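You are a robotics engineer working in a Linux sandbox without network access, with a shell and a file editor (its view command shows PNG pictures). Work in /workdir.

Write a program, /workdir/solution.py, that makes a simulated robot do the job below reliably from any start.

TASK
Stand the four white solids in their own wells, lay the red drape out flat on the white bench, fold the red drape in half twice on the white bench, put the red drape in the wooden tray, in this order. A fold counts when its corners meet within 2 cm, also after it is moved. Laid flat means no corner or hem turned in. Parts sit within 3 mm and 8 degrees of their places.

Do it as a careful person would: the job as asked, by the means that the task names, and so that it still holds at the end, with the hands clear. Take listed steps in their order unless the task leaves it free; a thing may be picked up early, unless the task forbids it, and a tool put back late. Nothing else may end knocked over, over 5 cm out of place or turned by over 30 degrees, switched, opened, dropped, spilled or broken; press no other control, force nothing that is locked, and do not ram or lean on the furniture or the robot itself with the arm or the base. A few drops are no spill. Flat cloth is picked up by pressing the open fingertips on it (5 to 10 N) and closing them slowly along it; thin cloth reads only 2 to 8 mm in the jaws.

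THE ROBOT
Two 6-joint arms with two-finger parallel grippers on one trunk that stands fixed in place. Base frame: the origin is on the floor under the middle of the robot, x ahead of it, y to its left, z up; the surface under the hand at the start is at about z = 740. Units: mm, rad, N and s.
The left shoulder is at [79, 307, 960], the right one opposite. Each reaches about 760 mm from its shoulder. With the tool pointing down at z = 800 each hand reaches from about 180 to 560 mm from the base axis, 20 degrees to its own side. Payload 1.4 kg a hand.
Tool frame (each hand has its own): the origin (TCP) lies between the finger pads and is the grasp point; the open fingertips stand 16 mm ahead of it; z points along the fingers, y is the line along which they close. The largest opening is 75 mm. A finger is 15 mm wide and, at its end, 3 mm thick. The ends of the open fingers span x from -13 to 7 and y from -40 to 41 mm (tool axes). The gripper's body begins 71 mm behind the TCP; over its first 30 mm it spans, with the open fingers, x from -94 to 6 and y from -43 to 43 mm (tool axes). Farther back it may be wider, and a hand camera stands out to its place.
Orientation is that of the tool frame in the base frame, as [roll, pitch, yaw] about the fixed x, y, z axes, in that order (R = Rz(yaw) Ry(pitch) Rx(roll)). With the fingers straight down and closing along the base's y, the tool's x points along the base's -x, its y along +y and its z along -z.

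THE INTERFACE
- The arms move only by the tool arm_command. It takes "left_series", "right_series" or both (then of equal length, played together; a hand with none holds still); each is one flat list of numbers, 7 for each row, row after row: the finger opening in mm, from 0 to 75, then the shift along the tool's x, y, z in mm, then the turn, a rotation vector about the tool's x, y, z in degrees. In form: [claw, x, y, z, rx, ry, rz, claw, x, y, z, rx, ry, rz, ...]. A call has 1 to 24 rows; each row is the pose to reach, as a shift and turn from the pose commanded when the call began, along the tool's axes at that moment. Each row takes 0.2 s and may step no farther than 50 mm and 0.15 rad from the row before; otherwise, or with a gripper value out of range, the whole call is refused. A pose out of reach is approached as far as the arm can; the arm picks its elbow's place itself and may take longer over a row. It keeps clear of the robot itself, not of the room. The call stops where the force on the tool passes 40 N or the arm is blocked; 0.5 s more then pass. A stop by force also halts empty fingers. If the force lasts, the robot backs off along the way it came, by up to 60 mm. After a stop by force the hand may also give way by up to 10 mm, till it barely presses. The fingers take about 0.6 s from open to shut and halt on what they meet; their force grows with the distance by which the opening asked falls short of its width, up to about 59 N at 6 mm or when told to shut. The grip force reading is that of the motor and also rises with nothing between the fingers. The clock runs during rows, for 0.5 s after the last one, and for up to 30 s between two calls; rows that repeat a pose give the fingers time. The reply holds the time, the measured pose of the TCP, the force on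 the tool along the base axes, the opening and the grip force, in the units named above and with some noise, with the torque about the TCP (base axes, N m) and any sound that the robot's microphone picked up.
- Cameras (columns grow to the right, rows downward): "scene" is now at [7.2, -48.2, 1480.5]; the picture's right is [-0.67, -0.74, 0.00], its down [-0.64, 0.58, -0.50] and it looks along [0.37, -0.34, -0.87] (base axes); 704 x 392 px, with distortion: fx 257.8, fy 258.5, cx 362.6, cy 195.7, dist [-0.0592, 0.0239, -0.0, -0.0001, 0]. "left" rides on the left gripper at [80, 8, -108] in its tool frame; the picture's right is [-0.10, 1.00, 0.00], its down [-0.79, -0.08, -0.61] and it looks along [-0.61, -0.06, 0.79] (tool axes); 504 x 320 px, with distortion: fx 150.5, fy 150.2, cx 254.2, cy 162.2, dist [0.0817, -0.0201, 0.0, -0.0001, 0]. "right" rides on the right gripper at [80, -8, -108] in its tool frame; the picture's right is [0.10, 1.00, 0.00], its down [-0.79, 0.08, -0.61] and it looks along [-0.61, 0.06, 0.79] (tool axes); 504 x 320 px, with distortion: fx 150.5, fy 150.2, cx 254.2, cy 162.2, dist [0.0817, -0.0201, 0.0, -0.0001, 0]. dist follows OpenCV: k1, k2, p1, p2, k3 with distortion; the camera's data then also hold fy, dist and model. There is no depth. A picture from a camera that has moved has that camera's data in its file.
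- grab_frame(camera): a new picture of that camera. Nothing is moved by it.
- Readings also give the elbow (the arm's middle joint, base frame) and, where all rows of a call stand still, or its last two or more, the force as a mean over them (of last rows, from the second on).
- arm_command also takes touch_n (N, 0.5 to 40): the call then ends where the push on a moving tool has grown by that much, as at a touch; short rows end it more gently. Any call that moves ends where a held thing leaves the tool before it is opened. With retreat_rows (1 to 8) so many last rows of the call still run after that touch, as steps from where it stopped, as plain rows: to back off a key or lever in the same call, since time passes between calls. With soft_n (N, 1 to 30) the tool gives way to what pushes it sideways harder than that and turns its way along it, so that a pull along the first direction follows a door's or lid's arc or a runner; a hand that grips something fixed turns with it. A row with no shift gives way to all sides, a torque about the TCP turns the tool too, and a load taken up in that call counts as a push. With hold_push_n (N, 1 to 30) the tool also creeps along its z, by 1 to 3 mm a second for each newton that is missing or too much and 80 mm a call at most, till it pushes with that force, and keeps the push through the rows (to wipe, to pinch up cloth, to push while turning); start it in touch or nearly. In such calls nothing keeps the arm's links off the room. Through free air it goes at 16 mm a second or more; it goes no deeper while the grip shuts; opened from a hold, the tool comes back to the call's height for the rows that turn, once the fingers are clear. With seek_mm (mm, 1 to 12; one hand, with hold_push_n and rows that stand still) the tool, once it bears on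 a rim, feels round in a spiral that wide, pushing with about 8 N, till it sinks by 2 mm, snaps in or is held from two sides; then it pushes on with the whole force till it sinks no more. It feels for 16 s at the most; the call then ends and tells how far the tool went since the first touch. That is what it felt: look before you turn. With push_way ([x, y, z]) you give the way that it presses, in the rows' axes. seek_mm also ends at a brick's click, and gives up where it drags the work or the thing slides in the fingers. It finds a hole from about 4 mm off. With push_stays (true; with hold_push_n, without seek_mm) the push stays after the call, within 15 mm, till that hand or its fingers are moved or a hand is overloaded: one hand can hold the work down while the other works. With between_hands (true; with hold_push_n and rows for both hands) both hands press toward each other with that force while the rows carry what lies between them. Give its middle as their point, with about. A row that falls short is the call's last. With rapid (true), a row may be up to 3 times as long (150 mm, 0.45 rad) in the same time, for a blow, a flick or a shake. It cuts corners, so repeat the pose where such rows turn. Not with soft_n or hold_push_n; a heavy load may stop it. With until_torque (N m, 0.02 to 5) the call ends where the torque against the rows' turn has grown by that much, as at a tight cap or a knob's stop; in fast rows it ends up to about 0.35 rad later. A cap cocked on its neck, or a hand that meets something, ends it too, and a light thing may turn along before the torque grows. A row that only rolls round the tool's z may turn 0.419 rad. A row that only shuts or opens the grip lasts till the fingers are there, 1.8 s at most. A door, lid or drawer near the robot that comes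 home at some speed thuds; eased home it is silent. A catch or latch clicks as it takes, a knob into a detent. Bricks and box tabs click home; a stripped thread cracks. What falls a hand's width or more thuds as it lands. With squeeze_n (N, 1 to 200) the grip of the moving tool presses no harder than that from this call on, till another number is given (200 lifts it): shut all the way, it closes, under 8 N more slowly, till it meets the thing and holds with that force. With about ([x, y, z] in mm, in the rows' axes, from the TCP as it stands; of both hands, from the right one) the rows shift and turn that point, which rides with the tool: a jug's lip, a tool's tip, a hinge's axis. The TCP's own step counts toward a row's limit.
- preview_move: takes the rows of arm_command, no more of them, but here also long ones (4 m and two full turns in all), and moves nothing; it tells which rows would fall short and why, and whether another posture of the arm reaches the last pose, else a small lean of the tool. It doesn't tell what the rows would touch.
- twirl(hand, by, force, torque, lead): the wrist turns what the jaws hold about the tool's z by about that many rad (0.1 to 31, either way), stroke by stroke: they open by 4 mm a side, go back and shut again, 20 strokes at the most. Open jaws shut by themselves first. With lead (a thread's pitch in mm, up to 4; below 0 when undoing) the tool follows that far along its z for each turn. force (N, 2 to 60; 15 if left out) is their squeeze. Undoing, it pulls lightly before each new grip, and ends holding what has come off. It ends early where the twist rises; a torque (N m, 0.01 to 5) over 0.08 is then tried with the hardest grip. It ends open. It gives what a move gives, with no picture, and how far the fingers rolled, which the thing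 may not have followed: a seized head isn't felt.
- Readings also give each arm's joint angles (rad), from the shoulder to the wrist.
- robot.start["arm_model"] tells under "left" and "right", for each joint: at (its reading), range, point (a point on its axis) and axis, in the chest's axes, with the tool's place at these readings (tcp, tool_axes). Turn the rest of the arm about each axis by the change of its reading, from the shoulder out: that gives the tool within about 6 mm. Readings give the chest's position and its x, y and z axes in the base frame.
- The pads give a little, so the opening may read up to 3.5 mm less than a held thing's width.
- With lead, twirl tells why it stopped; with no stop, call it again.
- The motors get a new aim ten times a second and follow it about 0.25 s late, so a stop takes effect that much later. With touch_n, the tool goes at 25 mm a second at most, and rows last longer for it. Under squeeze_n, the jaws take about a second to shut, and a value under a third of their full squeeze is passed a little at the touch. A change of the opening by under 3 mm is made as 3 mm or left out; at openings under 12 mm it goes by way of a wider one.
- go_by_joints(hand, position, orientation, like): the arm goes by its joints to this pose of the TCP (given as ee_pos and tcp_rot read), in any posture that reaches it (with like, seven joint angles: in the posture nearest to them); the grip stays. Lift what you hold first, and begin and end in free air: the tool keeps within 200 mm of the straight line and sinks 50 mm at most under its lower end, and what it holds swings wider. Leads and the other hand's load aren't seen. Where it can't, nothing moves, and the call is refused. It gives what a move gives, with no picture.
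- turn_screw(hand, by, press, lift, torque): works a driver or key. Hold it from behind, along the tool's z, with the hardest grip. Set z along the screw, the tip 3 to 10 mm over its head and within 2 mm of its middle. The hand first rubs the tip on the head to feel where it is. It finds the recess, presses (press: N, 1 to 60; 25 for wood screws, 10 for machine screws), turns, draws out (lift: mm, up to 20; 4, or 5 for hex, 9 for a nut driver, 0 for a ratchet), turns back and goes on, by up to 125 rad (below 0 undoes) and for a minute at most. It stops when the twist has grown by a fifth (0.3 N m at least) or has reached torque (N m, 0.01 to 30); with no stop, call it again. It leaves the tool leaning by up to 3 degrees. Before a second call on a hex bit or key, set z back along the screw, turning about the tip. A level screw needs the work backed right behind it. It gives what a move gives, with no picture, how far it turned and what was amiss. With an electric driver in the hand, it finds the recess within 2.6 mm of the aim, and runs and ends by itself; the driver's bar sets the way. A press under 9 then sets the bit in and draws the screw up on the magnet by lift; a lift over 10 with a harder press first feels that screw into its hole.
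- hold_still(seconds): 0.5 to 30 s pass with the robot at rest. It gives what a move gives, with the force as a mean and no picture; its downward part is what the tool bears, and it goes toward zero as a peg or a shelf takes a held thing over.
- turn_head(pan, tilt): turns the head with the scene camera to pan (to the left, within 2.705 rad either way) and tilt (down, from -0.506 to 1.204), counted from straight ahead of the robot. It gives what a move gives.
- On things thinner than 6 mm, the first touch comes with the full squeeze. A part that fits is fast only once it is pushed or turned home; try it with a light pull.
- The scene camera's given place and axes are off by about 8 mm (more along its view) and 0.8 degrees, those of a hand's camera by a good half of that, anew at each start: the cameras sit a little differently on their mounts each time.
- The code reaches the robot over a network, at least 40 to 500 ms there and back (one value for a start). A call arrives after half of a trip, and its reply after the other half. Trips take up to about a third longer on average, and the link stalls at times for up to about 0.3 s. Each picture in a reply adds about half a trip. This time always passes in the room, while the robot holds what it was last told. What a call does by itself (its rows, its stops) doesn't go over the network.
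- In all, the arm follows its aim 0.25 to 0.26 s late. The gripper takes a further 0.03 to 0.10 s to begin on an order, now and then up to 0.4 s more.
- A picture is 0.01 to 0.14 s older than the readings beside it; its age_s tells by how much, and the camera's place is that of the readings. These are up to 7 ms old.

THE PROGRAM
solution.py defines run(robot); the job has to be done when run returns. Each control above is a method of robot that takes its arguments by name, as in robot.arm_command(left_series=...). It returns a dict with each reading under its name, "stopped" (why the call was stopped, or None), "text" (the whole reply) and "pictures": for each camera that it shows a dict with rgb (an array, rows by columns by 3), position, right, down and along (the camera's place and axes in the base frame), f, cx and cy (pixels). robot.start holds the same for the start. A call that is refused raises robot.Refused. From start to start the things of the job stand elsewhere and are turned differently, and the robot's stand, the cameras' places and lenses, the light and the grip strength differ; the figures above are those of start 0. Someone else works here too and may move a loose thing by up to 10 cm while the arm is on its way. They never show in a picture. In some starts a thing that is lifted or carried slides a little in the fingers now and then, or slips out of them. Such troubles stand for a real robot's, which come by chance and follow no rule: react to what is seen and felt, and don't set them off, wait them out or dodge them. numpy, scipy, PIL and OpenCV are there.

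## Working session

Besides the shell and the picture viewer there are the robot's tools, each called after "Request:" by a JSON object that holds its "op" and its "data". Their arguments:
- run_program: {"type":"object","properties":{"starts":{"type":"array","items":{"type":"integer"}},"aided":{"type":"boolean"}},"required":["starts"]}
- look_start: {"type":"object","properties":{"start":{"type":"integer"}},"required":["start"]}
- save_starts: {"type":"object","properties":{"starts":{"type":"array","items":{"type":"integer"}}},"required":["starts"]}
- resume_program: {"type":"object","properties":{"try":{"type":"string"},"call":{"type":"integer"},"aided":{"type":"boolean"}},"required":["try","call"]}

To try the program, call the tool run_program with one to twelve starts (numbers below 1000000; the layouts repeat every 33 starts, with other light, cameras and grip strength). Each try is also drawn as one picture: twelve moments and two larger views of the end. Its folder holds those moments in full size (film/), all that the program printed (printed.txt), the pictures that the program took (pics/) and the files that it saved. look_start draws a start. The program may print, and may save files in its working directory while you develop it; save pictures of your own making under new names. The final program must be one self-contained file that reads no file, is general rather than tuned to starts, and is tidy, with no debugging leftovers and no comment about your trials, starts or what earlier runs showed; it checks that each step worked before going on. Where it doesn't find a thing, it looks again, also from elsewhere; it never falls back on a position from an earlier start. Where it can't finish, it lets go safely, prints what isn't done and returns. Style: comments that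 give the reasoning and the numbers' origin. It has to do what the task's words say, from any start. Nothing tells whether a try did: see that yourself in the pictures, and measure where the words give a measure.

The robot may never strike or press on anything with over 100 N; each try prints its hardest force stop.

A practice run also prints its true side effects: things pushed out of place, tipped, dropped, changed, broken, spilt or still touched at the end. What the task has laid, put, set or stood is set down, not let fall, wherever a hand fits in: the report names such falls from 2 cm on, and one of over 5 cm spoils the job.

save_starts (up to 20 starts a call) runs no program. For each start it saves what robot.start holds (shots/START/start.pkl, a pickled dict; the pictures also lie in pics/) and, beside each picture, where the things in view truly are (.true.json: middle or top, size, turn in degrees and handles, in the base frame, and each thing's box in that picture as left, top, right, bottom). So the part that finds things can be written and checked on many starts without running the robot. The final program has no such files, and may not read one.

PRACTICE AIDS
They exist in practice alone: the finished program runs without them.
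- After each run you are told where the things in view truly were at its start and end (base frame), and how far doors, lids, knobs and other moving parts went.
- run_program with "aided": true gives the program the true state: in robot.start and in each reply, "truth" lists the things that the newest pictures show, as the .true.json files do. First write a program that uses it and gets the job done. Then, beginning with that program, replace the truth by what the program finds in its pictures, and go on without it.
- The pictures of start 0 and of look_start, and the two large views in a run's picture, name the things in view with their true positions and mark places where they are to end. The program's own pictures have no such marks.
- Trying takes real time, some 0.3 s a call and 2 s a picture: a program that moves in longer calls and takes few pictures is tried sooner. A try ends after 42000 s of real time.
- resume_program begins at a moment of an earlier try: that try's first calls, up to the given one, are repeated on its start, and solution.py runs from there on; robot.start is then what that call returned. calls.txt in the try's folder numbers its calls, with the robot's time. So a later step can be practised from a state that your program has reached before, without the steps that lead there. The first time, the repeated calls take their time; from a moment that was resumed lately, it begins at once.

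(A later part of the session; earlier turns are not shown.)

```bash
cd /workdir; cat src/75_hands.py
```

```text
# -------------------------------------------------------- handling the drape

FINGERTIP = np.array([0.0, 0.0, TIP])
TIP_HALF = 7.0  # half the length of a fingertip's end
PRESS = 7.0  # N
FIRM = 10.0  # N; with less, the wrist's friction can keep one of two open fingers off the cloth
LIGHT = 4.0  # N; this gathers only the top layer
EMPTY = 0.6  # shut fingers read 0 mm, with one layer between them 1.4 mm or more


class Pinch:
    """Where the two fingertips come down: the inner one on the cloth, where it stays, and the
    outer one on the bench beside it, from where it shoves the edge against the other."""

    span = 58.0
    tipped = 0.033  # rad; the outer finger stands 2 mm lower, so that no edge gets under it
    drift = 0.5     # the share of the span by which the hand moves as it shuts
    rise = 0.0      # the height of the point midway between the fingertips

    def __init__(self, inner, way, merit=0.0, span=None):
        self.inner, self.way, self.merit, self.span = at_height(inner, BENCH_Z), way, merit, span or self.span
        self.p, self.outer = self.inner - self.span / 2 * way, self.inner - self.span * way
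        self.yaw = heading(way) + np.pi / 2


class Pleat(Pinch):
    """A pinch with both fingertips on the cloth.

    The cloth keeps the crease of a pinch, so that an edge stays turned in after it.
    A pleat, though, can be drawn flat again by the fingers that made it.
    """

    span, tipped = 56.0, 0.0
    drift = 0.35   # a hand that is ahead of its fingers rocks onto the inner one
    margin = 16.0  # from the hems to the outer fingertip, which may land 8 mm off
    depth = span + margin


class CornerPleat(Pleat):
    """A short pleat, for a corner that juts out of a heap by little."""

    span, margin = 48.0, 10.0


class DiagonalPleat(Pleat):
    """A pleat across a corner; two of them are opened by pulling the corners apart."""

    span, margin = 58.0, 28.0


class Toe(DiagonalPleat):
    """The fingers of such a pleat when it is open again; only the outer one bears on the cloth."""

    tipped, drift = 0.12, 0.0
    rise = DiagonalPleat.span / 2 * np.sin(tipped)


class Parting(Pleat):
    """Fingertips that have opened on the cloth; the inner one pins it, and the outer one draws it taut."""

    span, tipped, drift = 68.0, -0.01, 0.5


class MiddlePleat(Pleat):
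    """A pleat that both fingers gather alike, so that its ridge forms midway."""

    span, drift = 50.0, 0.0


class Scoop(Pinch):
    """Slanted fingers, of which the outer one slides under an edge that stands up, 2 mm over the bench."""

    span, tipped = 40.0, 0.55
    rise = 2 + span / 2 * np.sin(tipped)


class TrayParting(Parting):
    """The same on the folded drape in the tray."""

    tipped, rise = 0.0, 7.0


class Dab(Pinch):
    """Shut fingertips that only press on the cloth."""

    span, tipped = 0.0, 0.0


class Spread(Dab):
    """Open fingertips that only press on the cloth."""

    span = 74.0


def dabs(place, way):
    """Ways to press shut fingertips on a place."""
    return [Dab(place, rz(turn) @ way) for turn in np.arange(4) * np.pi / 4]


def diagonal_pleat(corner, hems, kind=DiagonalPleat):
    """A pleat whose crest cuts a corner off, given the ways of the two hems from there."""
    way = unit(hems[0] + hems[1])
    return kind(corner + (kind.margin + kind.span) * way, way)


def hem_ways(left, right):
    """The ways of the two hems from either end of a third, as seen from outside the cloth."""
    along = unit(right - left)
    return [(way, np.cross(UP, along)) for way in (along, -along)]


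def middle_pleats(left, right, margins=(Pleat.margin, Pleat.margin), kind=MiddlePleat):
    """Pleats at both ends of a line along which the drape is to be lifted."""
    along = unit(right - left)
    away = np.cross(UP, along)
    return [kind(end + margin * way + kind.span / 2 * away, away)
            for end, way, margin in zip((left, right), (along, -along), margins)]


SKEWS = np.radians(np.arange(-45, 46, 15))
BITE = 30.0


def tip_pinches(point, hems, across):
    """Ways to pinch a tip of the cloth; it hangs best from fingers that close across the lifted edge."""
    middle = unit(hems[0] + hems[1])
    # From here on the cloth is wide enough for a fingertip that is a few millimetres off.
    base = point + min(14 / norm(np.cross(middle, hems[0])), 30) * middle
    return [Pinch(base + BITE * way, way, 0.2 * way @ across) for way in (rz(skew) @ middle for skew in SKEWS)]


def corner_pleats(point, hems, across):
    """Ways to pleat a true corner, so far from its tip that the cloth's weight opens the crease again."""
    lifted, side = sorted(hems, key=lambda hem: hem @ across)
    outer = point + Pleat.margin * lifted + CornerPleat.margin * side
    return [CornerPleat(outer + CornerPleat.span * way, way, way @ side - 0.6)
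            for way in (unit(side + share * lifted) for share in (0.0, 0.25, 0.55, 1.0))]


class Grip:
    """A way for an arm to stand on a pinch."""

    def __init__(self, arm, pinch, yaw, lean):
        self.arm, self.pinch, self.yaw, self.lean = arm, pinch, yaw, lean
        self.R = turn_matrix(pinch.tipped * np.cross(pinch.way, UP)) @ tool_turn(yaw, lean)
        self.facing = np.sign(self.R[:, 1] @ pinch.way)  # which of the fingers is the inner one
        self.merit = pinch.merit - 0.3 * lean ** 2
        self.q = arm.joints(*self.pose())

    def turns_into(self, other):
        """Whether the hand gets from this grip to another with the same finger inside, by the short way round."""
        return (self.arm, self.facing) == (other.arm, other.facing) and abs(self.yaw - other.yaw) < 2.2

    def pose(self, height=0.0, shut=False):
        """The tool's pose with the lowest corners of its fingertips so high over the bench."""
        lowest = FINGERTIP - [TIP_HALF * np.clip(8 * self.R[2, 0], -1, 1), 0, 0]
        middle = self.pinch.p + shut * self.pinch.drift * self.pinch.span * self.pinch.way - self.R @ FINGERTIP
        return at_height(middle, BENCH_Z + self.pinch.rise + height - self.R[2] @ lowest), self.R


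def resampled(points, count):
    """So many points at even steps along a broken line, its first point left out."""
    return spread_over(points, count, np.cumsum(np.append(0, norm(np.diff(points, axis=0)) + 1e-6)))


def give_way(wishes, tilts, obstacles=()):
    """Tilt hands about their fingertips ({arm: (place, turn)}) no more than reach, obstacles and each other demand.

    The search begins at tilts, a rotation vector for each hand. Gives the new
    tilts, the joint angles by hand, and by how much the worst margin falls short.
    """
    def poses(x):
        turns = [turn_matrix(tilt) @ R for tilt, (_, R) in zip(x.reshape(-1, 3), wishes.values())]
        return {arm: (tip - R @ FINGERTIP, R) for R, (arm, (tip, _)) in zip(turns, wishes.items())}

    def joints(x):
        return {arm.hand: arm.joints(*pose) for arm, pose in poses(x).items()}

    def lacks(x):
        margins = [arm.leeways(*pose) - 0.1 for arm, pose in poses(x).items()]
        for p, R in poses(x).values():
            balls = OPEN_HAND[BEHIND_FINGERS]
            margins += [[(thing.gap(p + balls[:, :3] @ R.T) - balls[:, 3] - 12).min() / 100] for thing in obstacles]
        if len(wishes) == 2:
            margins.append([(arms_gap(**joints(x)) - ARMS_APART) / 150])
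        return np.maximum(-np.concatenate(margins), 0)

    def residuals(x):
        # A twist about the vertical wrinkles the cloth more than a tilt does.
        return np.concatenate([x * np.tile([1, 1, 1.5], len(wishes)), 0.7 * (x - tilts), 15 * lacks(x)])

    if tilts.any() or lacks(tilts).any():
        tilts = least_squares(lambda x: residuals(x - 1), tilts + 1, diff_step=2e-3, ftol=1e-2, xtol=1e-3,
                              x_scale=0.1, max_nfev=25).x.round(3) - 1
    return tilts, joints(tilts), lacks(tilts).max()


def tilted(toward, degrees):
    """The turn that takes the top of an upright hand that way."""
    return turn_matrix(np.radians(degrees) * np.cross(UP, toward))


def openings(grips):
    return {grip.arm: grip.pinch.span for grip in grips}


def fingertips(pose):
    return pose[0] + pose[1] @ FINGERTIP


class Hands:
    """Pinching, carrying and releasing cloth."""

    def __init__(self, cell):
        self.cell = cell
        self.held = {}     # the grip of each arm that holds cloth
        self.bearing = {}  # the turn that is wished for its hand
        self.tilt = {}     # and how that has given way

    def obstacles(self, tray):
        """What the hands must keep clear of; of the tray, only its walls."""
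        walls = [TRAY_WALL.at(tray.place(136 * level(side)), tray.R @ rz(side)) for side in np.arange(4) * np.pi / 2]
        return walls + [thing for thing in self.cell.obstacles(but=SHEET) if thing is not self.cell.tray]

    def grips(self, arm, pinches, tray=None):
        """The grips of an arm on any of the pinches that are within its reach, the best first."""
        grips, obstacles, balls = [], self.obstacles(tray or self.cell.tray), hand_balls(pinches[0].span)
        balls = balls[balls[:, 2] < 0]  # the fingertips are meant to touch the bench
        pinches = [pinch for pinch in pinches if min(
            thing.gap(np.linspace(pinch.outer, pinch.inner, 4) + 6 * UP).min() for thing in obstacles) > 15]
        for pinch, flip in itertools.product(pinches, (0, np.pi)):
            azimuth = heading(pinch.p - arm.shoulder)
            for lean in LEANS:
                grip = Grip(arm, pinch, azimuth + wrap(pinch.yaw + flip - azimuth), lean)
                ease = self.cell.ease(arm, *grip.pose(), balls, obstacles)
                grip.merit += min(ease, 0.45) - 0.03 * abs(grip.yaw - azimuth)
                grips += [grip] * bool(ease > 0.05)
        return sorted(grips, key=lambda grip: -grip.merit)

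    def pair(self, for_left, for_right, suits=bool, tray=None):
        """The best grips of both hands, on their choices of pinches, that keep the arms apart, or None."""
        lefts = list(filter(suits, self.grips(self.cell.left, for_left, tray)))
        pairs = itertools.product(lefts, lefts and filter(suits, self.grips(self.cell.right, for_right, tray)))
        for pair in sorted(pairs, key=lambda pair: -pair[0].merit - pair[1].merit)[:8000]:
            if (arms_gap(pair[0].q, pair[1].q) > ARMS_APART
                    and arms_gap(*(grip.arm.joints(*grip.pose(LIFT)) for grip in pair)) > ARMS_APART):
                return pair
        return None

    def toes(self, ends):
        """The fingers on the ends of a hem that has been set down."""
        return [[diagonal_pleat(end, hems, Toe)] for end, hems in zip(ends, hem_ways(*ends))]

    def hem_pair(self, pleats, goals):
        """Grips on the ends of a hem with which it can be set down again at goals, or None."""
        landings = [grip for arm, toes in zip(self.cell.arms, self.toes(goals)) for grip in self.grips(arm, toes)]
        return self.pair(*zip(pleats), lambda grip: any(grip.turns_into(landing) for landing in landings))

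    def hover(self, grips):
        self.cell.travel_all({grip.arm: grip.pose(LIFT) for grip in grips}, claw=openings(grips), rest=0)
        self.cell.play({grip.arm: grip.arm.line(*grip.pose(40), 20) for grip in grips})

    def approach(self, grips, outline):
        """Bring the hands over their pinches, and see that the drape still lies as in outline."""
        cell = self.cell
        self.hover(grips)
        views = [cell.look(grip.arm) for grip in grips]
        shares = [outline.agreement(view, grip.pinch.p) for grip, view in zip(grips, views)]
        for grip, view in zip(grips, views): show(view, [], "over" + grip.arm.hand[0], [outline.points[::3], [grip.pinch.inner, grip.pinch.outer]], 1)  # dev
        for grip, share in zip(grips, shares): print("   agreement %.2f" % share, grip.arm.hand, grip.pinch.inner[:2], np.degrees([grip.yaw, grip.lean]).round(), "%.2f" % grip.merit, type(grip.pinch).__name__)  # dev
        if min(shares) < 0.75:
            # Glare can hide the cloth's colour from a hand's camera, so the head has the last word.
            view = cell.glance()
            if min(outline.agreement(view, grip.pinch.p) for grip in grips) < 0.88:
                raise Moved("the drape no longer lies where it was seen")
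            self.hover(grips)

    def press(self, grips, force, within=np.inf):
        """Set the fingertips down, within so many mm along the line on which they close, and press them on.

        Under the push the cloth goes along with them, so it is the first touch that counts.
        """
        cell, arms = self.cell, [grip.arm for grip in grips]
        cell.play({grip.arm: grip.arm.line(*grip.pose(30), 20, rows=3) for grip in grips}, claw=openings(grips))
        cell.settle(arms, tries=2)
        # A push that begins in the air would swing the soft hand aside.
        cell.play({grip.arm: grip.arm.line(*grip.pose(-1), 5) for grip in grips}, rest=1)
        if any(arm.pose[0][2] > arm.goal[0][2] + 18 for arm in arms):
            raise Moved("a finger has landed on something")
        print("   touch", *[arm.pose[0] - arm.goal[0] for arm in arms])  # dev
        for _ in range(4):
            misses = {grip: (grip.pinch.p - fingertips(grip.arm.pose)) @ grip.pinch.way for grip in grips}
            if within < 99: print("   misses", np.array(list(misses.values())))  # dev
            aims = {grip.arm: grip.arm.goal[0] + 0.7 * miss * grip.pinch.way
                    for grip, miss in misses.items() if abs(miss) > within}
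            if not aims:
                break
            cell.play({arm: arm.line(arm.goal[0] + 8 * UP, rows=2) + [arm.joints(aim + 20 * UP, arm.goal[1])] * 2
                       for arm, aim in aims.items()}, rest=0)
            cell.play({arm: arm.line(aim, step=5) for arm, aim in aims.items()}, rest=1)
        cell.play({arm: arm.line(arm.goal[0] + UP, rows=3) for arm in arms}, push=-force * UP)
        for grip in grips:
            self.bearing[grip.arm], self.tilt[grip.arm] = grip.R, np.zeros(3)

    def pinch(self, grips, force):
        """Press the open fingertips down, close them slowly and lift them a little.

        It takes the force only to start the pleat; at the end it would draw in more cloth than was meant.
        """
        cell, arms = self.cell, [grip.arm for grip in grips]
        self.press(grips, force)
        for arm in arms: print("   pressed", arm.hand, arm.pose[0] - arm.goal[0], arm.force)  # dev
        self.held.update({grip.arm: grip for grip in grips})
        cell.play({grip.arm: grip.arm.line(*grip.pose(shut=True), rows=10) for grip in grips},
                  push=-0.65 * force * UP, claw=0.0)
        for arm in arms: print("   shut", arm.hand, arm.pose[0] - arm.goal[0], arm.force)  # dev
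        cell.play({grip.arm: grip.arm.line(*grip.pose(15, shut=True), 7) for grip in grips})
        print("   widths", [arm.width for arm in arms], "call", SPY[0].calls)  # dev

    def scoop(self, grips, far):
        """Set the fingers down, advance them so far and shut them."""
        cell, arms = self.cell, [grip.arm for grip in grips]
        cell.play({grip.arm: grip.arm.line(*grip.pose(25), 20, rows=2) for grip in grips}, claw=openings(grips))
        cell.settle(arms, tries=2)
        cell.play({grip.arm: grip.arm.line(*grip.pose(), 6) for grip in grips}, rest=0)
        cell.play({grip.arm: grip.arm.line(grip.arm.goal[0] + far * grip.pinch.way, step=6) for grip in grips})
        print("   scoop", *[g.arm.pose[0] - g.arm.goal[0] for g in grips]); trace(cell, "under", look=cell.right)  # dev
        cell.stay(arms, 6, claw=0.0)
        for grip in grips:
            self.held[grip.arm], self.bearing[grip.arm], self.tilt[grip.arm] = grip, grip.R, np.zeros(3)
        if any(arm.width < EMPTY for arm in arms):
            raise Moved("the fingers got no cloth")

    def carry(self, ways, turn=np.eye(3), step=25.0, **options):
        """Take the fingertips along broken lines ({arm: points}) while the hands turn by a matrix, or by one each.

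        Cloth doesn't mind a twist, so the hands give way as far as the arms need it.
        """
        lines = [[fingertips(arm.goal), *points] for arm, points in ways.items()]
        vectors = {arm: turn_vector(turn[arm] if isinstance(turn, dict) else turn) for arm in ways}
        count = int(max(*150 * norm(list(vectors.values())),
                        *(norm(np.diff(line, axis=0)).sum() for line in lines)) / step) + 1
        tilts, rows = np.concatenate([self.tilt[arm] for arm in ways]), []
        worst = 0  # dev
        for t, *places in zip(np.arange(1, count + 1) / count, *(resampled(line, count) for line in lines)):
            near = [thing for thing in self.cell.obstacles(but=SHEET) if thing.gap(np.array(places)).min() < 180]
            tilts, joints, lack = give_way({arm: (p, turn_matrix(t * vectors[arm]) @ self.bearing[arm])
                                            for arm, p in zip(ways, places)}, tilts, near)
            worst = max(worst, lack)  # dev
            if lack > 0.2:
                print("   lack %.2f" % lack, places, np.degrees(tilts).round())  # dev
                raise Failed("the hands cannot carry the drape that way")
            rows.append(joints)
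        if worst > 0.02 or abs(tilts).max() > 0.5: print("   lack %.2f" % worst, np.degrees(tilts).round())  # dev
        for arm, tilt in zip(ways, tilts.reshape(-1, 3)):
            self.tilt[arm], self.bearing[arm] = tilt, turn_matrix(vectors[arm]) @ self.bearing[arm]
        self.cell.play({arm: [row[arm.hand] for row in rows] for arm in ways}, **options)
        if any(arm.claw == 0 and arm.width < EMPTY for arm in self.held):
            raise Failed("the drape has slipped from the fingers")

    def can_hold(self, ways):
        """Whether the hands, borne as they are, get to the ends of these ways."""
        tilts = np.concatenate([self.tilt[arm] for arm in ways])
        tilts, _, lack = give_way({arm: (way[-1], self.bearing[arm]) for arm, way in ways.items()}, tilts)
        return lack < 0.03 and norm(tilts.reshape(-1, 3)).max() < 1.4

    def slide_plan(self, start, end, turn):
        """The best grips at both ends of a slide, during which the hand turns."""
        plans = []
        for arm, way in itertools.product(self.cell.arms, np.arange(4) * np.pi / 4):
            ends = [self.grips(arm, [Spread(p + Spread.span / 2 * level(yaw), level(yaw))])
                    for p, yaw in ((start, way), (end, way + turn))]
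            plans += [(a.merit + b.merit, a, b) for a, b in itertools.product(*ends) if abs(b.yaw - a.yaw - turn) < 1]
        if not plans:
            raise Failed("no hand can slide the folded drape there")
        return max(plans, key=first)[1:]

    def slide(self, outline, start, end, turn):
        """Press two spread fingertips on the folded drape and take it along the bench."""
        start, end = self.slide_plan(start, end, turn)
        self.approach([start], outline)
        self.press([start], 4)
        count = int(max(norm(end.pinch.p - start.pinch.p) / 12, abs(end.yaw - start.yaw) / 0.08)) + 2
        knots = spread_over([(grip.yaw, grip.lean, *grip.pinch.p) for grip in (start, end)], count)
        rows = [Grip(start.arm, Dab(p, level(yaw + np.pi / 2)), yaw, lean).q for yaw, lean, *p in knots]
        self.cell.play({start.arm: rows}, push=-3 * UP)
        print("   slid", start.arm.pose[0] - start.arm.goal[0], start.arm.force, np.degrees(turn_vector(start.arm.pose[1] @ start.arm.goal[1].T)))  # dev
        self.cell.move(start.arm, start.arm.goal[0] + LIFT * UP, step=12, rest=0)

    @property
    def span(self):
        """How far the fingertips of the two hands are apart."""
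        return norm(fingertips(self.cell.left.pose) - fingertips(self.cell.right.pose))

    def raise_both(self, height, rest=2):
        self.carry({arm: [fingertips(arm.goal) + height * UP] for arm in self.cell.arms}, step=16, rest=rest)

    def tauten(self, left, right):
        """Press on two places along one thread and pull them apart. Across the threads, a pull would ruck the cloth up."""
        cell, along = self.cell, unit(left - right)
        grips, outward = self.pair(dabs(left, along), dabs(right, along)), dict(zip(cell.arms, (along, -along)))
        if grips:
            self.hover(grips)
            self.press(grips, 6.0)
            was = self.span  # dev
            cell.play({arm: arm.line(arm.goal[0] + 12 * way, rows=5) for arm, way in outward.items()},
                      push={arm: 6.0 * (0.5 * way - UP) for arm, way in outward.items()})
            print("   pulled %.0f" % (self.span - was), *[(arm.pose[0] - arm.goal[0]) for arm in cell.arms])  # dev
            self.ease_off(outward)

    def ease_off(self, outward):
        """End a pull ({arm: its way}) and rise; hands that rose while pulling would snatch the cloth along."""
        self.cell.play({arm: arm.line(arm.goal[0] - 4 * way, rows=2) for arm, way in outward.items()}, push=-3 * UP, rest=0)
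        self.cell.play({arm: arm.line(arm.goal[0] + LIFT * UP, step=15) for arm in outward}, rest=0)

    def iron(self, ends, span, force, outline):
        """Press the fingertips down so far apart, and open them to the grips ends."""
        cell = self.cell
        grips = [Grip(end.arm, type(end.pinch)(end.pinch.inner, end.pinch.way, span=span), end.yaw, end.lean) for end in ends]
        self.approach(grips, outline)
        self.press(grips, force)
        cell.play({end.arm: end.arm.line(end.pose()[0], rows=10) for end in ends}, push=-force * UP, claw=Parting.span)
        print("   ironed", *[(g.arm.pose[0] - g.arm.goal[0], g.arm.force, "tilt %.1f" % np.degrees(g.facing * g.arm.pose[1][2, 1])) for g in ends])  # dev
        cell.play({end.arm: end.arm.line(end.pose(LIFT)[0], step=15) for end in ends}, rest=0)

    def abreast(self, frame, span, *stations):
        """Ways for both hands, span apart, through stations (x, z) of a frame."""
        return {arm: [frame.place(np.array([x, side * span / 2, z])) for x, z in stations]
                for arm, side in zip(self.cell.arms, (1, -1))}

    def landing(self, ends):
        """The grips in which the hands that hold a hem leave its ends at these places."""
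        grips = self.pair(*self.toes(ends), lambda grip: self.held[grip.arm].turns_into(grip))
        if not grips:
            raise Failed("the hem cannot be set down there")
        return grips

    def turns_to(self, bearings):
        return {arm: R @ self.bearing[arm].T for arm, R in bearings.items()}

    def set_down(self, grips, span):
        """Bring the pleated corners down from the far side, press on their flaps and draw them apart.

        The fingers land pointing outward while they close in a little, which splays the flaps out.
        """
        cell, inner = self.cell, np.array([grip.pinch.inner for grip in grips])
        along = unit(inner[0] - inner[1])
        frame = SHEET.at(inner.mean(0), rz(heading(along) - np.pi / 2))
        splayed = {grip.arm: tilted(grip.pinch.way, 35) @ grip.R for grip in grips}
        self.carry(self.abreast(frame, span, (62, 52)), self.turns_to(splayed), step=20, rest=0)
        self.carry(self.abreast(frame, span, (42, 34)), step=12, rest=0)
        self.carry(self.abreast(frame, span - 20, (40, 8)), step=8, rest=0)
        self.held, outward = {}, dict(zip(cell.arms, (along, -along)))
        pushes = {grip.arm: -PRESS * (UP + 0.4 * grip.pinch.way) for grip in grips}

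        def slide(apart, station, **options):
            places = self.abreast(frame, apart, station)
            return {grip.arm: grip.arm.line(places[grip.arm][0] - grip.R @ FINGERTIP, grip.R, **options) for grip in grips}

        cell.play(slide(span - 20, (36, -1), step=25))
        cell.stay(cell.arms, 2, push=-PRESS * UP, rest=0)
        trace(cell, "set", frame, False)  # dev
        cell.play(slide(span, (0, -1), step=9), push=pushes, rest=0)
        cell.play(slide(span + 14, (-20, Toe.rise - 1), rows=9), Toe.span, pushes, rest=0)
        trace(cell, "opened", frame, False)  # dev
        was = norm(cell.left.pose[0] - cell.right.pose[0])  # dev
        cell.play({arm: arm.line(arm.goal[0] + 8 * way, rows=3) for arm, way in outward.items()},
                  push={arm: PRESS * (0.5 * way - UP) for arm, way in outward.items()})
        print("   tauten %.0f" % (norm(cell.left.pose[0] - cell.right.pose[0]) - was), *[(arm.pose[0] - arm.goal[0], arm.force) for arm in cell.arms])  # dev
        self.ease_off(outward)

    def release(self, toward, opening=50.0, comb=()):
        """Open toward one side only, so that the finger that bears on the cloth doesn't drag it, and rise.

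        The pinched hem stands up between the fingers and would topple back. To comb it flat,
        the fingertips first pass points that are given from where they are, with heights over the bench.
        """
        opened, ways, middle = {}, {}, np.mean([arm.goal[0] for arm in self.held], 0)
        for arm in self.held:
            p, R = arm.goal
            out = opening / 2 * R[:, 1] * np.sign(R[:, 1] @ (toward + 0.5 * unit(p - middle)))
            opened[arm] = [fingertips(arm.goal) + out + 2 * max(0.0, -out[2]) * UP]
            foot = at_height(opened[arm][0], BENCH_Z + abs(out[2]) + TIP_HALF * abs(R[2, 0]))
            ways[arm] = opened[arm] + [foot + point for point in comb]
        self.carry(opened, step=6, claw=opening)
        self.carry({arm: way + [way[-1] + LIFT * UP] for arm, way in ways.items()}, step=10 if len(comb) else 20)
        self.held = {}

    def give_up(self, site):
        """After a mishap: lower what is still held onto the site, and get the hands clear."""
        cell = self.cell
        self.held = {arm: grip for arm, grip in self.held.items() if arm.claw == 0 and arm.width > EMPTY}
        idle = [arm for arm in cell.arms if arm not in self.held]
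        try:
            if idle:
                cell.let_go(idle, Pinch.span)
                cell.park(idle)
            if self.held:
                tips = {arm: fingertips(arm.goal) for arm in self.held}
                middle = np.mean(list(tips.values()), 0)
                # Cloth that hangs is drawn out over the site; cloth that lies is left there.
                way = [at_height(middle, BENCH_Z + 20)]
                if middle[2] > CLEAR_Z:
                    way = site.place(np.array([[-60, 0, middle[2] - BENCH_Z], [130, 0, 20]]))
                self.carry({arm: tip - middle + np.array(way) for arm, tip in tips.items()}, step=20)
                self.release(site.R[:, 0])
        except Failed as trouble:
            print(f"Letting go where the hands are: {trouble}.")
            for arm in cell.arms:
                arm.claw = Pinch.span
            cell.back_off(cell.arms)
            self.held = {}

    def stretch(self, most):
        """Draw the hands apart till the cloth between them is taut; gives their distance."""
        left, right = arms = self.cell.arms
        while True:
            ends = [fingertips(arm.goal) for arm in arms]
            asked, span = norm(ends[0] - ends[1]), self.span
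            if asked - span > 14 or asked > most:
                print("   stretch %.0f %.0f" % (asked, span))  # dev
                return span
            out = 12 * unit(ends[0] - ends[1])
            self.carry({left: [ends[0] + out], right: [ends[1] - out]})
```

```bash
cd /workdir; cat src/80_spread.py src/85_fold.py
```

```text
# ------------------------------------------------------- spreading the drape

ROUNDS = 45  # of laying and stroking together
BLUNT = 10.0  # blur alone rounds a corner off by up to so much
CORNER = 0.3
HANG = DRAPE - 28          # how much of the drape hangs from a pinched edge
PLEATED_HANG = DRAPE - 48  # and from a pleated hem
DEEP = 120.0  # so much cloth beyond a grip weighs enough to open its crease in the next lay


def near_hem(sheet):
    """The left and the right end of the side of a prism that faces the robot."""
    return sheet.place(sheet.corners[1:3])


def is_spread(quad):
    """Whether all four hems lie out, whatever the corners look like."""
    return quad.outline.area > 0.82 * DRAPE ** 2 and abs(quad.lengths - DRAPE).max() < 50 and quad.waves.max() < 35


def flaw(quad):
    """How far the drape is from flat; above 1, a ridge or a corner would spoil the folds."""
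    diagonals = norm(quad.corners[:2] - quad.corners[2:])
    return max((DRAPE - quad.lengths.min()) / 15, np.ptp(diagonals) / 18, quad.blunt.max() / BLUNT, quad.waves.max() / 10)


class Spreading:
    """The second step: from a heap to a flat square.

    Two tips of the outline are lifted, pulled apart and drawn over the bench, till a whole
    hem trails out. Then the drape is lifted by that hem and laid again.
    """

    def __init__(self, hands):
        self.cell, self.hands, self.site = hands.cell, hands, None
        self.by_hem = 0      # how often on end it has been laid by a hem
        self.last_held = []  # where the hands let go
        self.missed = []     # where they have got no hold since then
        self.folded = False  # whether folds that went wrong are to be undone

    def run(self):
        cell, hands, tolerance = self.cell, self.hands, 1.0
        for _ in range(ROUNDS):
            view, site = cell.glance(), self.site
            self.site = clear_site(cell, site)
            quad = Quad(Outline(view if self.site is site else cell.glance()), self.site.yaw)
            drape("spread"); keep(cell, site=(self.site.p, self.site.R), by_hem=self.by_hem); show(quad.outline.view, [], "spread", [quad.outline.points])  # dev
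            self.folded &= quad.outline.area < 0.6 * DRAPE ** 2
            try:
                if is_spread(quad):
                    print("   flaw %.2f" % flaw(quad), norm(quad.corners[:2] - quad.corners[2:])); sides("spread")  # dev
                    if flaw(quad) < tolerance:
                        return self.tauten_hems(quad)
                    # The head's camera may see it a little small, however well it lies.
                    tolerance = min(1.5, tolerance + 0.12)
                if _ == ROUNDS - 1: break  # dev
                grips, turn, by_hem = self.choose(quad)
                self.missed += [grip.pinch.inner for grip in grips]
                self.take(grips, quad.outline)
                self.by_hem = by_hem * (self.by_hem + 1)
                if by_hem:
                    self.lay_by_hem()
                elif len(grips) == 2:
                    self.lay(turn, HANG - DEEP * isinstance(grips[0].pinch, MiddlePleat))
                else:
                    self.trail(*grips)
                self.missed = []
                self.last_held = [at_height(fingertips(grip.arm.goal), BENCH_Z) for grip in grips] * (len(grips) == 2)
            except Failed as trouble:
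                print(f"Taking the drape anew: {trouble}.")
                hands.give_up(self.site)
        raise Failed("the drape would not lie flat")

    def tauten_hems(self, quad):
        """Pull the wrinkles out of the two hems that the first fold lays on each other."""
        for side, ends in (3, [0, 3]), (1, [1, 2]):
            if quad.lengths[side] < DRAPE - 3:
                self.hands.tauten(*(corner - 22 * (quad.out[side] + quad.out[other])
                                    for corner, other in zip(quad.corners[ends], (0, 2))))

    def landing(self):
        """Where the ends of a hem are set down: on the site's near side, or as little beyond as both hands need."""
        places = (near_hem(self.site) + shift * self.site.R[:, 0] for shift in range(0, 61, 10))
        return next((ends for ends in places if self.hands.pair(*self.hands.toes(ends))), near_hem(self.site))

    def promise(self, tip):
        """A factor that makes a tip the less worth trying, the more often it has been tried in vain."""
        return 0.3 ** sum(norm(tip.p - p) < 60 for p in self.missed)

    def pairs(self, outline):
        """Pairs of tips, anticlockwise, by how likely they are to be the ends of one hem."""
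        pairs = []
        for a, b in itertools.permutations(outline.tips(), 2):
            span, way = norm(b.p - a.p), unit(b.p - a.p)
            edge = outline.run(a.index, (b.index - a.index) % len(outline.points) * OUTLINE_STEP)
            bulge = np.cross(edge - a.p, way)[:, 2]
            straight = 1 / (1 + (bulge.max() / 20) ** 2 + (bulge.min() / 40) ** 2)
            merit = (a.cornerness + 0.2) * (b.cornerness + 0.2) * straight * min(span / DRAPE, 2 - span / DRAPE) ** 2
            # The same grips would only give the same shape again.
            if self.last_held and cdist([a.p, b.p], self.last_held).min(1).max() < 70:
                merit *= 0.1 + 0.5 * a.cornerness * b.cornerness
            merit *= self.promise(a) * self.promise(b)
            if span > 170 and len(edge) < 0.55 * len(outline.points):
                pairs.append((merit * self.cell.chance.uniform(0.7, 1), a, b))
        return sorted(pairs, key=first, reverse=True)

    def turn(self, left, right):
        """The turn that lines two places up with the site."""
        return wrap(self.site.yaw + np.pi / 2 - heading(left - right))

    def tip_grips(self, left, right, across):
        return self.hands.pair(*((corner_pleats if CORNER < tip.cornerness or self.folded else tip_pinches)(
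            tip.p, tip.hems, across) for tip in (left, right)))

    def choose(self, quad):
        """The grips for the next lay, the turn that lines them up with the site, and whether they hold a hem."""
        for grips, turn, by_hem in self.choices(quad):
            if grips and abs(turn) < 1.9:
                return grips, turn, by_hem
        raise Failed("no part of the drape is within reach")

    def choices(self, quad):
        hands, outline, pairs = self.hands, quad.outline, self.pairs(quad.outline)[:12]
        if outline.area < 0.38 * DRAPE ** 2 and len(self.missed) < 4 and not self.last_held:
            # A gathered square keeps its hems round the outside, so the heap's front is about one hem.
            back, leftward = self.cell.bench.R.T[:2]
            a, b = outline.end(leftward - back), outline.end(-leftward - 0.2 * back)
            a.cornerness, b.cornerness = 1.0, 0.0
            yield self.tip_grips(a, b, back), self.turn(a.p, b.p), False
        if is_spread(quad) and len(self.missed) < 4:
            near = quad.corners[1:3]
            if self.by_hem < 3 and quad.blunt.max() < BLUNT:
                tips = near + np.maximum(quad.blunt[1:3, None], 0) * unit(quad.p - near)
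                yield hands.hem_pair([diagonal_pleat(*end) for end in zip(tips, hem_ways(*near))], self.landing()), self.turn(*near), True
            # The bench only brushes out the corners that are turned under, so the drape is laid on its other face.
            yield hands.pair(*zip(middle_pleats(*near + DEEP * unit(quad.corners[[0, 3]] - near)))), self.turn(*near), False
        if self.by_hem < 2 and not self.folded:
            for _, a, b in pairs:
                lack, (worse, better) = abs(norm(b.p - a.p) - DRAPE + 8), sorted((a.cornerness, b.cornerness))
                if self.promise(a) * (max(15 * worse, better) if lack < 25 else worse) > CORNER and lack < 130:
                    pleats = [diagonal_pleat(tip.p, hems if lack < 25 else tip.hems)
                              for tip, hems in zip((a, b), hem_ways(a.p, b.p))]
                    yield hands.hem_pair(pleats, self.landing()), self.turn(a.p, b.p), True
        best = 0.0, None, 0.0
        for merit, a, b in pairs:
            across = np.cross(UP, unit(b.p - a.p))
            for left, right in ((a, b), (b, a)):
                turn = self.turn(left.p, right.p)
                grips = merit > best[0] and abs(turn) < 1.9 and self.tip_grips(left, right, across)
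                if grips:
                    # Fingers that close along the lifted edge curl the hems beside it.
                    share = np.prod([0.3 + 0.7 * (grip.pinch.way @ across) ** 4 for grip in grips])
                    print("  pair %.3f %.2f" % (merit, share), [(t.p[:2].round().tolist(), round(float(t.cornerness), 2), is_corner(t.p)) for t in (left, right)])  # dev
                    best = max(best, (merit * share * (1 - 0.15 * turn ** 2), grips, turn), key=first)
        yield *best[1:], False
        for tip in sorted(outline.tips(), reverse=True,
                          key=lambda tip: self.promise(tip) * (tip.cornerness + self.cell.chance.uniform(0, 0.5))):
            yield hands.grips(self.cell.nearest_arm(tip.p), tip_pinches(tip.p, tip.hems, np.zeros(3)))[:1], 0.0, False

    def take(self, grips, outline):
        """Pinch; a hand that gets nothing tries again farther in, as a raised tip looks farther out than it is."""
        hands = self.hands
        hands.approach(grips, outline)
        force = LIGHT if self.folded else FIRM
        hands.pinch(grips, force)
        for grip in grips:
            if grip.arm.width < EMPTY:
                deeper = type(grip.pinch)(grip.pinch.inner + 15 * grip.pinch.way, grip.pinch.way)
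                hands.pinch([Grip(grip.arm, deeper, grip.yaw, grip.lean)], force + 2)
                if grip.arm.width < EMPTY:
                    raise Moved("the fingers got no cloth")

    def lay(self, turn, hang):
        """Lift the drape clear, pull it taut and draw it away over the bench, so that its free corners come to lie near."""
        cell, hands, site = self.cell, self.hands, self.site
        hands.raise_both(120, rest=0)
        hands.carry(hands.abreast(site, hands.span, (-40, hang + 45)), rz(turn), step=35)
        span = hands.stretch(560)
        hands.carry(hands.abreast(site, span, (-190, hang + 22)), rest=4)
        hands.carry(hands.abreast(site, min(span, DRAPE), (-130, hang - 20), (115, 45), (130, 25)), step=28)
        hands.release(site.R[:, 0])

    def lay_by_hem(self):
        """The same toward the robot, so that it lands with the same face up and the pleats can be opened again."""
        hands, site = self.hands, self.site
        grips = hands.landing(self.landing())
        # The cloth hangs flat from fingers that close square to it and point along its diagonals.
        hanging = {grip.arm: tilted(side * site.R[:, 1], 45) @ rz(side * np.pi / 4) @ grip.R
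                   for grip, side in zip(grips, (1, -1))}
        hands.raise_both(120, rest=0)
        hands.carry(hands.abreast(site, hands.span, (40, PLEATED_HANG + 45)), hands.turns_to(hanging), step=35)
        span = hands.stretch(520)
        hands.carry(hands.abreast(site, span, (self.run_up(span), PLEATED_HANG + 22)), rest=4)
        trace(self.cell, "hang", site, False)  # dev
        hands.set_down(grips, span)

    def run_up(self, span):
        """How far out on the site a hem can be held up; the longer the way back, the tauter the drape lands."""
        cell, site = self.cell, self.site
        for x in range(310, 210, -20):
            sheet = site.at(site.place((x - HALF) * level(0)))
            corners = sheet.place(sheet.corners)
            room = min(cell.edge_gap(corners).min(), cell.wall_gap(corners, 0) - 30, room_round(sheet, [cell.holder]))
            print("   run up", x, "room %.0f" % room)  # dev
            if room > 0 and self.hands.can_hold(self.hands.abreast(site, span, (x, PLEATED_HANG + 22))):
                return x
        return 210

    def trail(self, grip):
        """With one hand, string the drape out across the site, where both hands get at it."""
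        side = -SIDE[grip.arm.hand]
        way = self.site.place(np.array([[0, -60 * side, HANG], [0, 170 * side, 20]]))
        self.hands.carry({grip.arm: [fingertips(grip.arm.goal) + 200 * UP, *way]}, step=20)
        self.hands.release(side * self.site.R[:, 1])
# --------------------------------------------------------- folding the drape

HALF = DRAPE / 2
STRIP = Prism("drape", 4, HALF, 0.1, length=DRAPE)
TURNED_STRIP = Prism("drape", 4, DRAPE, 0.1, length=HALF)
PACKET = Prism("drape", 4, HALF, 0.1)  # its x axis points away from the last fold
DABS = 125.0  # from the middle of the once folded drape to the fingertips that slide it
MARGIN = 23
LAY = [([(135, 186), (55, 152), (-42, 42), (-62, 20), (-105, 20)], 45)]
GATHER = (36.0, 13.0), (20.0, 5.0)


def crowding(cell, sheet, tray):
    """A cost for the room that a sheet lacks."""
    corners = sheet.place(sheet.corners)
    lacks = [ROOM - room_round(sheet, [cell.holder]), ROOM / 2 - room_round(sheet, [cell.board]),
             ROOM - room_round(sheet, [tray]), ROOM - cell.edge_gap(corners).min(), 205 - corners[:, 0].min()]
    return np.square(np.maximum(lacks, 0) / 8).sum()


def side_middles(sheet):
    return sheet.p + np.outer((1, -1), sheet.depths[0] * sheet.R[:, 1])


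def check_fold(quad, width):
    """Layers that don't cover each other show as an outline that is too large, or not square."""
    sides("fold1" if width > HALF else "fold2")  # dev
    excess = abs(quad.lengths - [HALF - 2, width - 1, HALF - 2, width - 1])
    if max(excess.max(), quad.blunt.max(), quad.waves.max()) > 14:
        raise Failed("the corners of the fold do not meet")


class Folding:
    """The third step: two folds.

    Each time, both hands lift the middle line. The halves fall together by their weight, and
    are drawn onto the bench as one. The corners are never pinched, so they stay flat.
    """

    def __init__(self, hands, site):
        self.cell, self.hands, self.site = hands.cell, hands, site

    def quad(self, yaw):
        return Quad(Outline(self.cell.glance()), yaw)

    def halve(self, yaw, goal, hang):
        """Lift the middle line, which lies across yaw, and lay the halves down with their free edge along goal's x."""
        cell, hands = self.cell, self.hands
        span = norm(fingertips(cell.left.goal) - fingertips(cell.right.goal))
        hands.raise_both(120, rest=0)
        hands.carry(hands.abreast(goal, span, (150, hang + 28)), rz(goal.yaw - yaw), step=20)
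        span = hands.stretch(span + 30)
        cell.stay(cell.arms, 3)
        trace(cell, "hang", goal); keep(cell, site=(self.site.p, self.site.R), yaw=goal.yaw, goal=(goal.p, goal.R), span=span, hands=[(hands.bearing[a], hands.tilt[a]) for a in cell.arms])  # dev
        return self.lay(goal, span, hang)

    def lay(self, goal, span, hang):
        cell, hands = self.cell, self.hands
        # The descent begins shallow, so that a corner that hangs ahead is brushed back, not run over.
        for stations, tilt in LAY:
            hands.carry(hands.abreast(goal, span, *stations), tilted(-goal.R[:, 0], tilt), step=16)
            if len(LAY) > 1: trace(cell, "lay", goal, cell.right)  # dev
        hands.release(-goal.R[:, 0], 24, np.outer((-20, -45), goal.R[:, 0]) + 12 * UP)
        quad = self.quad(goal.yaw)
        show(quad.outline.view, [], "folded"); trace(cell, "folded", goal, False); keep(cell, site=(self.site.p, self.site.R), yaw=goal.yaw)  # dev
        if quad.lengths.max() < 260: close_up(hands, quad)  # dev
        return quad

    def first(self):
        cell, quad = self.cell, self.quad(self.site.yaw)
        strips = [STRIP.at([x, self.site.p[1] + y, BENCH_Z], self.site.R)
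                  for x, y in itertools.product(range(410, 451, 10), range(-100, 101, 10))]
        goal = min(strips, key=lambda strip: (
            crowding(cell, strip, cell.tray) + (strip.p[1] / 200) ** 2 + (strip.p[0] - 420) ** 2 / 900))
        check_fold(self.halve(self.gather(quad, Pleat.margin), goal, HALF - 22), DRAPE)

    def turned_places(self, quad):
        """Where both hands get at the middle of the once folded drape side by side, the best first."""
        def cost(sheet):
            halfway = sheet.at((sheet.p + quad.p) / 2, rz((sheet.yaw + heading(quad.out[0])) / 2))
            return (sum(crowding(self.cell, place, self.cell.tray) for place in (sheet, halfway))
                    + np.square([norm(sheet.p - quad.p) / 80, (sheet.yaw - 0.5) / 0.25, max(0, sheet.p[1] - 40) / 70]).sum())

        places = [TURNED_STRIP.at([x, quad.p[1] + y, BENCH_Z], rz(np.radians(yaw))) for x, y, yaw in itertools.product(
            range(380, 461, 20), range(-120, 121, 20), range(0, 46, 5))]
        for sheet in sorted(places, key=cost)[:200]:
            # It comes to lie a little off its aim.
            if all(self.hands.pair(*zip(middle_pleats(*side_middles(sheet.at(sheet.p + shift, rz(sheet.yaw + 0.1))))))
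                   for shift in ([12, -12, 0], [12, 12, 0])):
                yield sheet

    def turn(self, quad, goal):
        """Press on both ends of the once folded drape and slide it round to goal."""
        cell, hands, yaw = self.cell, self.hands, heading(quad.middles[0] - quad.middles[2])
        grips = hands.pair(*([Dab(quad.p + side * DABS * level(yaw), level(way)) for way in np.arange(4) * np.pi / 4]
                             for side in (1, -1)))
        if not grips:
            raise Failed("the hands cannot both reach the folded drape")
        hands.approach(grips, quad.outline)
        hands.press(grips, 3)
        # The hands part a little, lest they push up a ridge.
        hands.carry({arm: [at_height(quad.p + t * (goal.p - quad.p), BENCH_Z + 2)
                           + side * (DABS + 4 * t) * level(yaw + t * (goal.yaw - yaw)) for t in np.linspace(0, 1, 9)[1:]]
                     for arm, side in zip(cell.arms, (1, -1))}, rz(goal.yaw - yaw), step=12, push=-2 * UP)
        hands.raise_both(LIFT)

    def second(self):
        quad = self.quad(self.site.yaw)
        goal = next(self.turned_places(quad), None)
        if not goal:
            raise Failed("there is no room for the second fold")
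        print("   turned", goal.p[:2], round(np.degrees(goal.yaw)))  # dev
        self.turn(quad, goal)
        keep(self.cell, site=(self.site.p, self.site.R), yaw=goal.yaw)  # dev
        return self.finish(goal.yaw)

    def off_middle(self, quad, pleats):
        """How far along their way the true middle of each side lies from the pleats on it.

        The head's camera is some 3 mm off, so the hands go and look at both ends, nearly straight down.
        """
        hands, way, sides = self.hands, pleats[0].way, quad.lengths[::2]
        inward, ends = np.outer((1, -1), unit(pleats[1].p - pleats[0].p)), []
        for out in way, -way:
            stations = ([[MiddlePleat(pleat.inner + far * out, way)] for pleat in pleats] for far in (130, 90, 45, 0))
            hands.hover(next(filter(None, (hands.pair(*station) for station in stations))))
            views = [self.cell.look(arm) for arm in self.cell.arms]
            for view in views: show(view, [], "end" + view.camera.name[0], [[p.inner for p in pleats]], 1)  # dev
            ends.append([Outline(view).edge(pleat.p + side / 2 * out - 8 * along, out, along)
                         for view, pleat, side, along in zip(views, pleats, sides, inward)])
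        if None in ends[0] + ends[1]:
            raise Moved("the drape no longer lies where it was seen")
        print("   ends", np.array(ends).T.ravel(), "lengths", sides + np.sum(ends, 0), "off", np.subtract(*ends) / 2)  # dev
        return np.subtract(*ends) / 2

    def gather(self, quad, margin):
        """Pleat the middle line of a quad; gives the yaw across it."""
        cell, hands = self.cell, self.hands
        pleats = middle_pleats(*quad.middles[::2], (Pleat.margin, margin))
        grips, way = hands.pair(*zip(pleats)), pleats[0].way
        if not grips:
            raise Failed("the middle of the drape is out of reach")
        trace(cell, "before", STRIP.at(at_height(quad.p, BENCH_Z), rz(heading(way))), False)  # dev
        # The cloth kinks every 17 mm, and the ridge only forms at the middle kink if the fingers stand within 6 mm of it.
        grips = [Grip(grip.arm, MiddlePleat(grip.pinch.inner + off * way, way), grip.yaw, grip.lean)
                 for grip, off in zip(grips, self.off_middle(quad, pleats))]
        hands.approach(grips, quad.outline)
        hands.press(grips, GATHER[0][1], within=1.6)
        trace(cell, "pressed", look=False)  # dev
        for opening, force in GATHER:
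            cell.stay(cell.arms, 3, push=-force * UP, claw=opening, rest=1)
        cell.play({arm: arm.line(arm.goal[0] + 1.5 * UP, rows=2) for arm in cell.arms})
        cell.stay(cell.arms, 2, claw=0.0)
        trace(cell, "shut", look=cell.right)  # dev
        hands.held = {grip.arm: grip for grip in grips}
        cell.play({arm: arm.line(arm.goal[0] + 14 * UP, step=7) for arm in cell.arms})
        return heading(way)

    def finish(self, yaw):
        cell, quad = self.cell, self.quad(yaw)
        packets = [PACKET.at([x, y, BENCH_Z], rz(np.radians(turn)))
                   for x, y, turn in itertools.product(range(380, 421, 10), range(-240, 101, 20), range(0, 26, 5))]
        # Off to the right, the hands hold the drape more upright if it faces the robot.
        goal = min(packets, key=lambda packet: (
            sum(crowding(cell, packet.at(packet.place(x * level(0))), cell.tray) for x in (-30, 70))
            + np.square([packet.p[1] / 100, (packet.p[0] - 380) / 25, (packet.yaw + packet.p[1] / 800) / 0.15]).sum()))
        print("   packet", goal.p[:2], round(np.degrees(goal.yaw)))  # dev
        check_fold(self.halve(self.gather(quad, MARGIN), goal, HALF - 22), HALF)
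        return goal.yaw
```

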